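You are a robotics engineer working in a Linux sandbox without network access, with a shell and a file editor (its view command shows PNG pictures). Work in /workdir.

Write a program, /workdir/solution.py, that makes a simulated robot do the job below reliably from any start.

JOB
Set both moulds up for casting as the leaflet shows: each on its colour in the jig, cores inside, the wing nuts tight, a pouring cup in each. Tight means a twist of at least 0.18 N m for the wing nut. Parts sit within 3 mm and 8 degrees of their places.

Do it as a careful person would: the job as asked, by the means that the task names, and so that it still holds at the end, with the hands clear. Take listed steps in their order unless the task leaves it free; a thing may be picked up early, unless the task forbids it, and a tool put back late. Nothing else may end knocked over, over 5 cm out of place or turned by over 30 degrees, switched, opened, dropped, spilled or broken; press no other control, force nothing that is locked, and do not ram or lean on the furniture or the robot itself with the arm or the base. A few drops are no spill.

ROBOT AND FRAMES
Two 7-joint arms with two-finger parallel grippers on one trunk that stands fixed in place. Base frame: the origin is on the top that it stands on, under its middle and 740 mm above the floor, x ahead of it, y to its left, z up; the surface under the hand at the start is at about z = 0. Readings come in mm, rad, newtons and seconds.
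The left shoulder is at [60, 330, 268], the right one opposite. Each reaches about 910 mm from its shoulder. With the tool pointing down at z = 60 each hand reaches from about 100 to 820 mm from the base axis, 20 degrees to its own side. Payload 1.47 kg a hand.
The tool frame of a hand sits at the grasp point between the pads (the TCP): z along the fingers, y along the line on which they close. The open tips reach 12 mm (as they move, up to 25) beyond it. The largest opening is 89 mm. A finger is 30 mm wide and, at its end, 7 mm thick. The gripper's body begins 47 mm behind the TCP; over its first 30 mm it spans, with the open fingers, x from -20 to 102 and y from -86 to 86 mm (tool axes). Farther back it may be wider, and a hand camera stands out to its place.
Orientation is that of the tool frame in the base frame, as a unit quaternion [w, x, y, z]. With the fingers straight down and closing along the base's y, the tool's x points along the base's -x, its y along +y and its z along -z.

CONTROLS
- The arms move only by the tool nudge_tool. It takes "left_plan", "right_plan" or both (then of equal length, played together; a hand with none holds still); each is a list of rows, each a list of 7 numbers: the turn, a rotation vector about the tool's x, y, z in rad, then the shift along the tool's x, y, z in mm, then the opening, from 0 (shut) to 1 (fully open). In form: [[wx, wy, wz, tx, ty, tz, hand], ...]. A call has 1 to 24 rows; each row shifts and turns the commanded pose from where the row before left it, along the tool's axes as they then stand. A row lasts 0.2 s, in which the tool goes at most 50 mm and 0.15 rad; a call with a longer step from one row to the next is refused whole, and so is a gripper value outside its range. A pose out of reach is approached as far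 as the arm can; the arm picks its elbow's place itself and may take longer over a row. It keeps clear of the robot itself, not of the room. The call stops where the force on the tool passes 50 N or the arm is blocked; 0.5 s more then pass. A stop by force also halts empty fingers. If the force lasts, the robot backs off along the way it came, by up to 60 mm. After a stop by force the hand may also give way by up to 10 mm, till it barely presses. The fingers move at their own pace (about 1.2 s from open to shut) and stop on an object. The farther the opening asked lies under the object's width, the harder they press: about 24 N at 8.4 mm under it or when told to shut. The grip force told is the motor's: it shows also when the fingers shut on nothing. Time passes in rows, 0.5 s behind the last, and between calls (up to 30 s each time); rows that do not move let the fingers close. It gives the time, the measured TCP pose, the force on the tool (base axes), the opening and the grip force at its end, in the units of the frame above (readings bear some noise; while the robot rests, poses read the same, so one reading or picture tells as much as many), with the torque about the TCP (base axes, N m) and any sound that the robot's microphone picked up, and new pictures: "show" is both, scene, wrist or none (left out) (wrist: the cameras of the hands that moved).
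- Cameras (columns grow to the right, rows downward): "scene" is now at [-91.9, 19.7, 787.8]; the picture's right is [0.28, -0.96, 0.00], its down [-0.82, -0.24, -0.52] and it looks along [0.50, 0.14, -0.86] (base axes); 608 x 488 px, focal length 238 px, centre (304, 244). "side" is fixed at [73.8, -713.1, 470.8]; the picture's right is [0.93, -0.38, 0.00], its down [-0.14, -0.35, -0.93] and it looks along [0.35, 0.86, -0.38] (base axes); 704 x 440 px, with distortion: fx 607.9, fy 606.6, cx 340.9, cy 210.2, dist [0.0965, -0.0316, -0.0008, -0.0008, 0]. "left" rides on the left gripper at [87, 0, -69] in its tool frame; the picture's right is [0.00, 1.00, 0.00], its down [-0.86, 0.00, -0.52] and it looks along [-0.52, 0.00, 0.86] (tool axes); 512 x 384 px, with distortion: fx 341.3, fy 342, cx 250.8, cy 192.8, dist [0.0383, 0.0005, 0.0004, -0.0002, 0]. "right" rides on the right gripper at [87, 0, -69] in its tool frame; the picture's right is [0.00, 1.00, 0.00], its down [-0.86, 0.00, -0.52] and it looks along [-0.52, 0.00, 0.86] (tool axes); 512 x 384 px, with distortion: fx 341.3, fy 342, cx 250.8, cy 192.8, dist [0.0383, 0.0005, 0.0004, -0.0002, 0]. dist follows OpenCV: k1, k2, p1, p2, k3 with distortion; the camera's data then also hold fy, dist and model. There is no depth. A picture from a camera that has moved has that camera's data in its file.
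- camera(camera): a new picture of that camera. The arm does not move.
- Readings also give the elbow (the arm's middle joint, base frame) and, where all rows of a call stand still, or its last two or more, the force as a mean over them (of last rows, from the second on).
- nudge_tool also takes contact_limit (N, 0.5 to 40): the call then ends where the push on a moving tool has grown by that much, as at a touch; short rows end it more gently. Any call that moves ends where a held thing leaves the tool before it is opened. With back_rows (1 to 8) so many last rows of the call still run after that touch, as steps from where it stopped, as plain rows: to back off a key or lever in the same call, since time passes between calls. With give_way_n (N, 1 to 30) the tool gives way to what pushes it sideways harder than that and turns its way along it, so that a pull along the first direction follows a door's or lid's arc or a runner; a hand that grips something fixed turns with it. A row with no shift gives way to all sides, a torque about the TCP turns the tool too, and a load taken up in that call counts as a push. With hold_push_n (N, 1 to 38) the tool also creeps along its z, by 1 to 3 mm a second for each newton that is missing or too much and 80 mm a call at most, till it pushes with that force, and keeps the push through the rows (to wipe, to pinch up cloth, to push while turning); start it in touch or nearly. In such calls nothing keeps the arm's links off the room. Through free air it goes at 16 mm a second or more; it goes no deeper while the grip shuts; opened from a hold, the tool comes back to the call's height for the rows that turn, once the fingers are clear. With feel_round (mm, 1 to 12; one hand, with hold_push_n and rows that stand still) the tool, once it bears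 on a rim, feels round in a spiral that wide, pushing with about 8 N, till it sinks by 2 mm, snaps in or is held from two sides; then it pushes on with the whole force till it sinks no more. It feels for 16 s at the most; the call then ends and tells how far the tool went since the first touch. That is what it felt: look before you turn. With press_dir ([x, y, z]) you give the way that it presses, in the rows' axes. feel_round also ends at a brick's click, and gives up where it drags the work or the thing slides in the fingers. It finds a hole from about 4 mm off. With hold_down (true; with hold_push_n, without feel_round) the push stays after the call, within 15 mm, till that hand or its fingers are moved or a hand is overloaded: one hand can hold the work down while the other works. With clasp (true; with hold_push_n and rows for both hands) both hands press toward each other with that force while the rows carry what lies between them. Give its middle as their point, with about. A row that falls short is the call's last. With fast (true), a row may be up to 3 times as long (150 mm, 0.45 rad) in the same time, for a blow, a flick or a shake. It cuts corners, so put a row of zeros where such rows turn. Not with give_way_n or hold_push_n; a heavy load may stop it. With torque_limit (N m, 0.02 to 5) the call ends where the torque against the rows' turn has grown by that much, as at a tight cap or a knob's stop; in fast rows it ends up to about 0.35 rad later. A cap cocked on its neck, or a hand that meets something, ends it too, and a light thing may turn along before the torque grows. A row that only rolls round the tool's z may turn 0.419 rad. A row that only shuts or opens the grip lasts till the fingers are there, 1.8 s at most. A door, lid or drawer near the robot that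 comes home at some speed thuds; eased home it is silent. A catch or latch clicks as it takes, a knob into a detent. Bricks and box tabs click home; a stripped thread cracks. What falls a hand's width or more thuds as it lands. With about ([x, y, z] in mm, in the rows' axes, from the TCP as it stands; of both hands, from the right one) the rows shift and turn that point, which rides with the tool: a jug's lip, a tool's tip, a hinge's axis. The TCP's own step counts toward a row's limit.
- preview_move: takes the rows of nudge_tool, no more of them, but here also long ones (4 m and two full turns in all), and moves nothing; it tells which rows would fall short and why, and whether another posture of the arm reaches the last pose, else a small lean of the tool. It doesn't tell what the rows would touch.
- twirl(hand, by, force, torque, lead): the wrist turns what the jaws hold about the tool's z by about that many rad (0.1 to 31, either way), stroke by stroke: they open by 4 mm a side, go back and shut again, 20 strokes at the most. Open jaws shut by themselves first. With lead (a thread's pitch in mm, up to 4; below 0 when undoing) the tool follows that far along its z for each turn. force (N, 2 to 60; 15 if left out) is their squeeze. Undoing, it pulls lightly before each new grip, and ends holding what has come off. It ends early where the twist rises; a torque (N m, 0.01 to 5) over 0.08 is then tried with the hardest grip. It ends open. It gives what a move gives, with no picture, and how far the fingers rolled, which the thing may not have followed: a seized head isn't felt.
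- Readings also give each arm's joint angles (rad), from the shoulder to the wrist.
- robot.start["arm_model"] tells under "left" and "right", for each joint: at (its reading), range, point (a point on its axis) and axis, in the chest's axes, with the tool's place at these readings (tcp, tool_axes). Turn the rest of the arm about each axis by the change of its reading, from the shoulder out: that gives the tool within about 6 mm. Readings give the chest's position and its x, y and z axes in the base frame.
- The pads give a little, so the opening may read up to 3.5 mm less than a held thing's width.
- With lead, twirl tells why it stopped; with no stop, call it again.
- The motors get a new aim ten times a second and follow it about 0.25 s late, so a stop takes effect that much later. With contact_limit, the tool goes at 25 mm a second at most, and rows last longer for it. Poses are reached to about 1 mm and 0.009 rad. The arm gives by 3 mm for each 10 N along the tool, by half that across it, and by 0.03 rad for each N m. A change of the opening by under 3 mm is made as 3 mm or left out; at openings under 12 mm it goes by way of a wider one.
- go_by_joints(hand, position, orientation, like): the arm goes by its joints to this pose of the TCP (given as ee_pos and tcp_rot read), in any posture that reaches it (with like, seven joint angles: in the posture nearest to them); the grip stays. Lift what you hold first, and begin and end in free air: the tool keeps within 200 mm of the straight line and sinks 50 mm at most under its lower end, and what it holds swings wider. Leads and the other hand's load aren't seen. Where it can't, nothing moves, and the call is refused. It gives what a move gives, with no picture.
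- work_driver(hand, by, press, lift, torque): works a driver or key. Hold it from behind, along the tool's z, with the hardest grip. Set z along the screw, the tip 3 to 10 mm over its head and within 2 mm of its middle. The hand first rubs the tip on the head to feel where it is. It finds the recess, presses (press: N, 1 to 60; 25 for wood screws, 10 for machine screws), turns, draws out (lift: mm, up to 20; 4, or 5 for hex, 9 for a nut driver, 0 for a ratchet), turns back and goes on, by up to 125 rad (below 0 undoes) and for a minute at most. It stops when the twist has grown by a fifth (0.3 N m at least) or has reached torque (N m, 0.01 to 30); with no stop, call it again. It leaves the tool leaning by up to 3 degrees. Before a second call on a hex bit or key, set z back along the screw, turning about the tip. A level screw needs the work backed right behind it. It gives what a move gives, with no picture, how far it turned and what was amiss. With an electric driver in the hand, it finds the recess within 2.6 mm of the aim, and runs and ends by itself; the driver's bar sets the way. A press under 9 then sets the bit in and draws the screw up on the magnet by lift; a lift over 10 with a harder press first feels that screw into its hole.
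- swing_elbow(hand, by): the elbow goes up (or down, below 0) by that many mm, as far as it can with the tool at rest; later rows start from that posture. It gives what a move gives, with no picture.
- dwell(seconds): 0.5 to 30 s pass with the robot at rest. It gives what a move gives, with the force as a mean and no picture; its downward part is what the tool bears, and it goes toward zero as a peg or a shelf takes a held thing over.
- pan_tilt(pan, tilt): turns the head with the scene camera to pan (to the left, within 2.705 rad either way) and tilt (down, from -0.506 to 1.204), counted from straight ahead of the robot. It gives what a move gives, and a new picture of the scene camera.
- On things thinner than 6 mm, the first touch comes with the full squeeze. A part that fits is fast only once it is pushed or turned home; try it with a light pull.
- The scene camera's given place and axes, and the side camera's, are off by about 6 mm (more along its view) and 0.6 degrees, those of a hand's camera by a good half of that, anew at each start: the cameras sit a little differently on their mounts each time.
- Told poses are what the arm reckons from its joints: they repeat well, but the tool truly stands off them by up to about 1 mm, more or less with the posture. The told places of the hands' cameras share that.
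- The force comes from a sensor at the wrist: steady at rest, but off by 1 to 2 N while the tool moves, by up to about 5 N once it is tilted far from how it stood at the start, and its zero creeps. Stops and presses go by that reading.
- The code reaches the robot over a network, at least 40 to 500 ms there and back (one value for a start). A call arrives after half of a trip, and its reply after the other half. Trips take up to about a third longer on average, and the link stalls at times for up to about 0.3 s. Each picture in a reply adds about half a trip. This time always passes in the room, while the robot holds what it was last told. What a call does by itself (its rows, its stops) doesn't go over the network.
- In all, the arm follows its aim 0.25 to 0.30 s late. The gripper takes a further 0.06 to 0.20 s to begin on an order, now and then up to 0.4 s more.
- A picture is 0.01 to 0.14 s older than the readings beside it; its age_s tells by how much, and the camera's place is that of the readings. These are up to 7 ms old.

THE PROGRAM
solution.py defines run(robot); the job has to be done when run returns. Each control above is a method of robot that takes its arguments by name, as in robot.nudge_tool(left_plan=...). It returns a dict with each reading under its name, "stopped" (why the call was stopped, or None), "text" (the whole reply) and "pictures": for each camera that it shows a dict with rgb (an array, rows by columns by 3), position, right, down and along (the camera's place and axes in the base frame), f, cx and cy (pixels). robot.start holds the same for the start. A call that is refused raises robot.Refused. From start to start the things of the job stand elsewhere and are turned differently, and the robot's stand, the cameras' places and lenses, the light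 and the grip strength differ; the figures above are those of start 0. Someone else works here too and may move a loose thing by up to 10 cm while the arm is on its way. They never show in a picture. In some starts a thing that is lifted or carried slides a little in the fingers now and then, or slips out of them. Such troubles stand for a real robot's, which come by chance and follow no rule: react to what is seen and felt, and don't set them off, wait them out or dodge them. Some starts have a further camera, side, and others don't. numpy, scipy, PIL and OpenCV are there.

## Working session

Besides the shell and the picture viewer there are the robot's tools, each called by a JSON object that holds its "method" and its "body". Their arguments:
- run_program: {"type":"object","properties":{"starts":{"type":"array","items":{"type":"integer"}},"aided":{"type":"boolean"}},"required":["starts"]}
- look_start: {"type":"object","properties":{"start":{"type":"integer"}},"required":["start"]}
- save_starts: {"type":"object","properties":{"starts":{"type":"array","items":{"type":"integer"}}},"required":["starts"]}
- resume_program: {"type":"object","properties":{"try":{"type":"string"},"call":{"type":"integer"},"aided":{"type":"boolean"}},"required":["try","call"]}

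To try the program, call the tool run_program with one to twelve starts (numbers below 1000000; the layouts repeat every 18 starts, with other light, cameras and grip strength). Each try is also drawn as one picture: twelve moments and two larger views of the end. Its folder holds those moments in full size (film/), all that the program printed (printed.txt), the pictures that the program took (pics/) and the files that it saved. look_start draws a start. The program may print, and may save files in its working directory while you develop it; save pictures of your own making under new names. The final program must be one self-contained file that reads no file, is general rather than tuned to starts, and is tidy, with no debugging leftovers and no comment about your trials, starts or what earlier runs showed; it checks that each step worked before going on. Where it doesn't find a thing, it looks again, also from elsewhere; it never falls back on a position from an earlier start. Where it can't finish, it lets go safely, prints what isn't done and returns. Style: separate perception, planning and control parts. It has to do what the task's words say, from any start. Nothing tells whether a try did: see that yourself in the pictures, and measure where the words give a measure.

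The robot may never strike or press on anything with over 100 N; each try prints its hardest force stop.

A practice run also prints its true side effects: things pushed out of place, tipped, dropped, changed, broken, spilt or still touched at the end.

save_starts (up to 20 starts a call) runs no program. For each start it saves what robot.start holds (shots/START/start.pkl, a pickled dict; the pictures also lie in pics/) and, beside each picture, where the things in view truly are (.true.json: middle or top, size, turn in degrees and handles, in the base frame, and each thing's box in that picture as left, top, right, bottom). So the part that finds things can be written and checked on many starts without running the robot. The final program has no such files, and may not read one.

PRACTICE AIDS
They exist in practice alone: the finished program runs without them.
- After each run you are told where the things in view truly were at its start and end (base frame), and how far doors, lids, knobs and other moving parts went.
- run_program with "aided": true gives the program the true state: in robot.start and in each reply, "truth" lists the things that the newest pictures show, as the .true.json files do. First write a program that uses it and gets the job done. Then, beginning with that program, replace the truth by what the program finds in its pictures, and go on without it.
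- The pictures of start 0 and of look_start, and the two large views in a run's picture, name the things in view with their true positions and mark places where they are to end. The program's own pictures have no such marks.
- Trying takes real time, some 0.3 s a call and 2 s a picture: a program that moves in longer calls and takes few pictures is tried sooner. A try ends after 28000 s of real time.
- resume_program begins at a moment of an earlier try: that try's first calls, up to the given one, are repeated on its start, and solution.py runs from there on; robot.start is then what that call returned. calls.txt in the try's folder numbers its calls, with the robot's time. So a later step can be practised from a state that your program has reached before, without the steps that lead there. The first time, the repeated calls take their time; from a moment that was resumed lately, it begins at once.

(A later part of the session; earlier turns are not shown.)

{"method": "run_program", "body": {"starts": [73,75,77,86]}}

```text
start 73: the program ran to its end; ended at 3065 s after 1541 calls; force stops 0; side effects: none; picture: runs/042_start73/film.png
truly, at the start (base frame, mm): lower green mould half middle [154.0, 183.0, 22.0], turned -1.0 degrees; upper green mould half middle [216.0, 307.0, 19.0], turned 86.0 degrees; small brass core middle [347.0, 253.0, 19.0], turned -172.0 degrees; small brass core middle [472.0, 38.0, 7.0], turned 93.0 degrees; lower pink mould half middle [235.0, -205.0, 22.0], turned -90.0 degrees; upper pink mould half middle [227.0, -287.0, 19.0], turned 61.0 degrees; large brass core middle [420.0, -361.0, 19.0], turned -147.0 degrees; clamp bar middle [395.0, -30.0, 14.0], turned -90.0 degrees; pouring cup middle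 [278.0, 391.0, 12.0], turned 167.0 degrees; pouring cup middle [329.0, -265.0, 30.0], turned -36.0 degrees; wing nut middle [144.0, 266.0, 20.0], turned 68.0 degrees; wing nut middle [203.0, -448.0, 7.0], turned -35.0 degrees; casting leaflet middle [580.0, -30.0, 133.0], turned -90.0 degrees; casting jig middle [270.0, -30.0, 44.0], turned -90.0 degrees; black project board middle [295.0, -30.0, 11.0], turned -90.0 degrees
truly, at the end (base frame, mm): lower green mould half middle [271.0, 11.0, 36.0], turned -90.0 degrees; upper green mould half middle [271.0, 11.0, 53.0], turned 90.0 degrees; small brass core middle [289.0, 11.0, 45.0], turned -138.0 degrees; small brass core middle [252.0, 11.0, 45.0], turned -1.0 degrees; lower pink mould half middle [271.0, -61.0, 36.0], turned -90.0 degrees; upper pink mould half middle [293.0, -211.0, 19.0], turned -176.0 degrees; large brass core middle [271.0, -61.0, 45.0], turned -123.0 degrees; clamp bar middle [395.0, -29.0, 14.0], turned -90.0 degrees; pouring cup middle [278.0, 392.0, 12.0], turned 168.0 degrees; pouring cup middle [329.0, -264.0, 30.0], turned -36.0 degrees; wing nut middle [144.0, 267.0, 20.0], turned 68.0 degrees; wing nut middle [203.0, -448.0, 7.0], turned -35.0 degrees; blue t-shirt middle [447.0, 523.0, 44.0], its own corners (two of the hem, then the upper outer ends) [[439.0, 617.0, 3.0], [466.0, 513.0, 2.0], [319.0, 604.0, 12.0], [507.0, 592.0, 1.0]], the middle of its top edge [416.0, 413.0, 5.0], 12% lying open
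Setback: the small brass core slipped out of the fingers.
Setback: the small brass core has to be taken in another way.
Setback: the small brass core slipped out of the fingers.
Setback: the small brass core isn't where it was.
Setback: the upper green mould half slipped out of the fingers.
Setback: the upper pink mould half slipped out of the fingers.
Setback: the upper pink mould half doesn't go into its place.
Setback: the upper pink mould half doesn't go into its place.
Setback: the upper pink mould half doesn't go into its place.
Setback: the upper pink mould half doesn't go into its place.
Setback: the upper pink mould half doesn't go into its place.
Setback: the upper pink mould half doesn't go into its place.
Setback: the upper pink mould half doesn't go into its place.
Setback: the upper pink mould half doesn't go into its place.
Setback: the upper pink mould half doesn't go into its place.
Setback: the upper pink mould half doesn't go into its place.
Setback: the upper pink mould half doesn't go into its place.
Setback: the upper pink mould half doesn't go into its place.
Setback: the upper pink mould half doesn't go into its place.
Setback: the upper pink mould half doesn't go into its place.
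Setback: the upper pink mould half doesn't go into its place.
Setback: the upper pink mould half doesn't go into its place.
Setback: the upper pink mould half doesn't go into its place.
Setback: the upper pink mould half doesn't go into its place.
Setback: the upper pink mould half doesn't go into its place.
Stopped: one step keeps going wrong.
Not done: the upper pink mould half isn't in its place.
Not done: the clamp bar isn't in its place.
Not done: the wing nut isn't in its place.
Not done: the wing nut isn't in its place.
Not done: the pouring cup isn't in its place.
Not done: the pouring cup isn't in its place.

start 75: the program ran to its end; ended at 1711 s after 910 calls; force stops 0; side effects: none; picture: runs/042_start75/film.png
truly, at the start (base frame, mm): lower green mould half middle [248.0, 277.0, 22.0], turned -107.0 degrees; upper green mould half middle [209.0, 392.0, 19.0], turned 28.0 degrees; small brass core middle [426.0, 120.0, 19.0], turned -21.0 degrees; small brass core middle [457.0, 89.0, 19.0], turned -29.0 degrees; lower pink mould half middle [285.0, -55.0, 22.0], turned -90.0 degrees; upper pink mould half middle [285.0, -145.0, 19.0], turned -90.0 degrees; large brass core middle [414.0, -89.0, 19.0], turned 96.0 degrees; clamp bar middle [462.0, 285.0, 14.0], turned -107.0 degrees; pouring cup middle [499.0, 425.0, 30.0], turned -152.0 degrees; pouring cup middle [298.0, -210.0, 30.0], turned 136.0 degrees; wing nut middle [289.0, 438.0, 20.0], turned -141.0 degrees; wing nut middle [371.0, -247.0, 20.0], turned -154.0 degrees; casting leaflet middle [630.0, 120.0, 133.0], turned -90.0 degrees; casting jig middle [320.0, 120.0, 44.0], turned -90.0 degrees; black project board middle [345.0, 120.0, 11.0], turned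 -90.0 degrees
truly, at the end (base frame, mm): lower green mould half middle [322.0, 156.0, 36.0], turned -90.0 degrees; upper green mould half middle [321.0, 156.0, 53.0], turned 89.0 degrees; small brass core middle [341.0, 155.0, 45.0], turned -40.0 degrees; small brass core middle [302.0, 156.0, 45.0], turned -38.0 degrees; lower pink mould half middle [320.0, 84.0, 36.0], turned -90.0 degrees; upper pink mould half middle [320.0, 84.0, 53.0], turned -90.0 degrees; large brass core middle [320.0, 83.0, 45.0], turned 79.0 degrees; clamp bar middle [321.0, 120.0, 68.0], turned 89.0 degrees; pouring cup middle [321.0, 156.0, 78.0], turned 119.0 degrees; pouring cup middle [321.0, 84.0, 78.0], turned -175.0 degrees; wing nut middle [321.0, 210.0, 84.0], turned -77.0 degrees; wing nut middle [320.0, 30.0, 84.0], turned -8.0 degrees; blue t-shirt middle [497.0, 673.0, 44.0], its own corners (two of the hem, then the upper outer ends) [[489.0, 767.0, 3.0], [515.0, 663.0, 2.0], [368.0, 754.0, 12.0], [557.0, 742.0, 1.0]], the middle of its top edge [465.0, 563.0, 5.0], 12% lying open
Setback: the lower green mould half slipped out of the fingers.
Setback: the fingers met something on the way to the lower green mould half.
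Setback: the lower pink mould half slipped out of the fingers.
Setback: the small brass core slipped out of the fingers.
Setback: the upper green mould half slipped out of the fingers.
Setback: the upper pink mould half slipped out of the fingers.
Setback: the pouring cup slipped out of the fingers.

start 77: the program ran to its end; ended at 1950 s after 1028 calls; force stops 0; side effects: none; picture: runs/042_start77/film.png
truly, at the start (base frame, mm): lower green mould half middle [206.0, 267.0, 22.0], turned 81.0 degrees; upper green mould half middle [217.0, 407.0, 19.0], turned 45.0 degrees; small brass core middle [457.0, 263.0, 19.0], turned 37.0 degrees; small brass core middle [410.0, 197.0, 19.0], turned 161.0 degrees; lower pink mould half middle [243.0, -117.0, 22.0], turned 116.0 degrees; upper pink mould half middle [260.0, -241.0, 19.0], turned 155.0 degrees; large brass core middle [489.0, -138.0, 19.0], turned -13.0 degrees; clamp bar middle [445.0, 70.0, 14.0], turned -90.0 degrees; pouring cup middle [464.0, 449.0, 30.0], turned 130.0 degrees; pouring cup middle [373.0, -194.0, 30.0], turned 14.0 degrees; wing nut middle [285.0, 415.0, 20.0], turned -90.0 degrees; wing nut middle [410.0, -295.0, 20.0], turned 60.0 degrees; casting jig middle [320.0, 70.0, 44.0], turned -90.0 degrees; black project board middle [345.0, 70.0, 11.0], turned -90.0 degrees; casting leaflet middle [621.0, -24.0, 133.0], turned -91.0 degrees
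truly, at the end (base frame, mm): lower green mould half middle [320.0, 106.0, 36.0], turned 90.0 degrees; upper green mould half middle [320.0, 106.0, 53.0], turned 89.0 degrees; small brass core middle [340.0, 107.0, 45.0], turned 16.0 degrees; small brass core middle [302.0, 107.0, 45.0], turned -147.0 degrees; lower pink mould half middle [320.0, 35.0, 36.0], turned 90.0 degrees; upper pink mould half middle [327.0, -98.0, 19.0], turned -101.0 degrees; large brass core middle [320.0, 35.0, 45.0], turned -179.0 degrees; clamp bar middle [320.0, 71.0, 68.0], turned -90.0 degrees; pouring cup middle [319.0, 35.0, 75.0], turned 57.0 degrees; pouring cup middle [320.0, 106.0, 78.0], turned 36.0 degrees; wing nut middle [320.0, 160.0, 84.0], turned -95.0 degrees; wing nut middle [320.0, -20.0, 84.0], turned 175.0 degrees; blue t-shirt middle [497.0, 623.0, 44.0], its own corners (two of the hem, then the upper outer ends) [[489.0, 717.0, 3.0], [515.0, 613.0, 2.0], [369.0, 704.0, 12.0], [557.0, 692.0, 1.0]], the middle of its top edge [465.0, 513.0, 5.0], 12% lying open
Setback: the lower green mould half slipped out of the fingers.
Setback: the lower pink mould half slipped out of the fingers.
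Setback: the small brass core slipped out of the fingers.
Setback: the small brass core slipped out of the fingers.
Setback: the small brass core slipped out of the fingers.
Setback: the large brass core slipped out of the fingers.
Setback: the large brass core has to be taken in another way.
Setback: the large brass core isn't where it was.
Setback: the upper green mould half slipped out of the fingers.
Setback: the upper pink mould half slipped out of the fingers.
Setback: the clamp bar slipped out of the fingers.
Setback: the wing nut slipped out of the fingers.

start 86: the program ran to its end; ended at 2660 s after 1323 calls; force stops 0; side effects: none; picture: runs/042_start86/film.png
truly, at the start (base frame, mm): lower green mould half middle [203.0, 224.0, 22.0], turned 109.0 degrees; upper green mould half middle [287.0, 340.0, 19.0], turned -55.0 degrees; small brass core middle [400.0, -2.0, 19.0], turned -78.0 degrees; small brass core middle [521.0, 0.0, 7.0], turned 87.0 degrees; lower pink mould half middle [240.0, -158.0, 22.0], turned -94.0 degrees; upper pink mould half middle [285.0, -245.0, 19.0], turned -90.0 degrees; large brass core middle [375.0, -300.0, 19.0], turned -112.0 degrees; clamp bar middle [445.0, 20.0, 14.0], turned -90.0 degrees; pouring cup middle [408.0, 358.0, 30.0], turned -93.0 degrees; pouring cup middle [369.0, -212.0, 30.0], turned -71.0 degrees; wing nut middle [195.0, 315.0, 20.0], turned -49.0 degrees; wing nut middle [428.0, -238.0, 20.0], turned -59.0 degrees; casting jig middle [320.0, 20.0, 44.0], turned -90.0 degrees; black project board middle [345.0, 20.0, 11.0], turned -90.0 degrees; casting leaflet middle [630.0, 20.0, 133.0], turned -90.0 degrees
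truly, at the end (base frame, mm): lower green mould half middle [320.0, 56.0, 36.0], turned 91.0 degrees; upper green mould half middle [320.0, 56.0, 53.0], turned -90.0 degrees; small brass core middle [339.0, 57.0, 45.0], turned 46.0 degrees; small brass core middle [301.0, 56.0, 45.0], turned -138.0 degrees; lower pink mould half middle [320.0, -16.0, 36.0], turned -90.0 degrees; upper pink mould half middle [320.0, -15.0, 53.0], turned -90.0 degrees; large brass core middle [320.0, -15.0, 45.0], turned -142.0 degrees; clamp bar middle [320.0, 21.0, 68.0], turned -90.0 degrees; pouring cup middle [408.0, 358.0, 30.0], turned -93.0 degrees; pouring cup middle [369.0, -212.0, 30.0], turned -71.0 degrees; wing nut middle [190.0, 326.0, 16.0], turned -12.0 degrees; wing nut middle [320.0, 110.0, 84.0], turned 2.0 degrees; blue t-shirt middle [497.0, 573.0, 44.0], its own corners (two of the hem, then the upper outer ends) [[489.0, 667.0, 3.0], [515.0, 563.0, 2.0], [369.0, 654.0, 12.0], [557.0, 642.0, 1.0]], the middle of its top edge [466.0, 463.0, 5.0], 12% lying open
Setback: the small brass core slipped out of the fingers.
Setback: the large brass core isn't where it was.
Setback: the wing nut slipped out of the fingers.
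Setback: the wing nut slipped out of the fingers.
Setback: the fingers missed the wing nut.
Setback: the wing nut isn't where it was.
Setback: the wing nut isn't where it was.
Setback: the wing nut isn't where it was.
Setback: the wing nut isn't where it was.
Setback: the wing nut isn't where it was.
Setback: the wing nut isn't where it was.
Setback: the wing nut isn't where it was.
Setback: the wing nut isn't where it was.
Setback: the wing nut isn't where it was.
Setback: neither hand has a way to take the wing nut.
Setback: neither hand has a way to take the wing nut.
Setback: the wing nut isn't where it was.
Setback: the wing nut isn't where it was.
Setback: neither hand has a way to take the wing nut.
Setback: the wing nut isn't where it was.
Setback: the wing nut isn't where it was.
Setback: the wing nut isn't where it was.
Stopped: one step keeps going wrong.
Not done: the wing nut isn't in its place.
Not done: the pouring cup isn't in its place.
Not done: the pouring cup isn't in its place.
```

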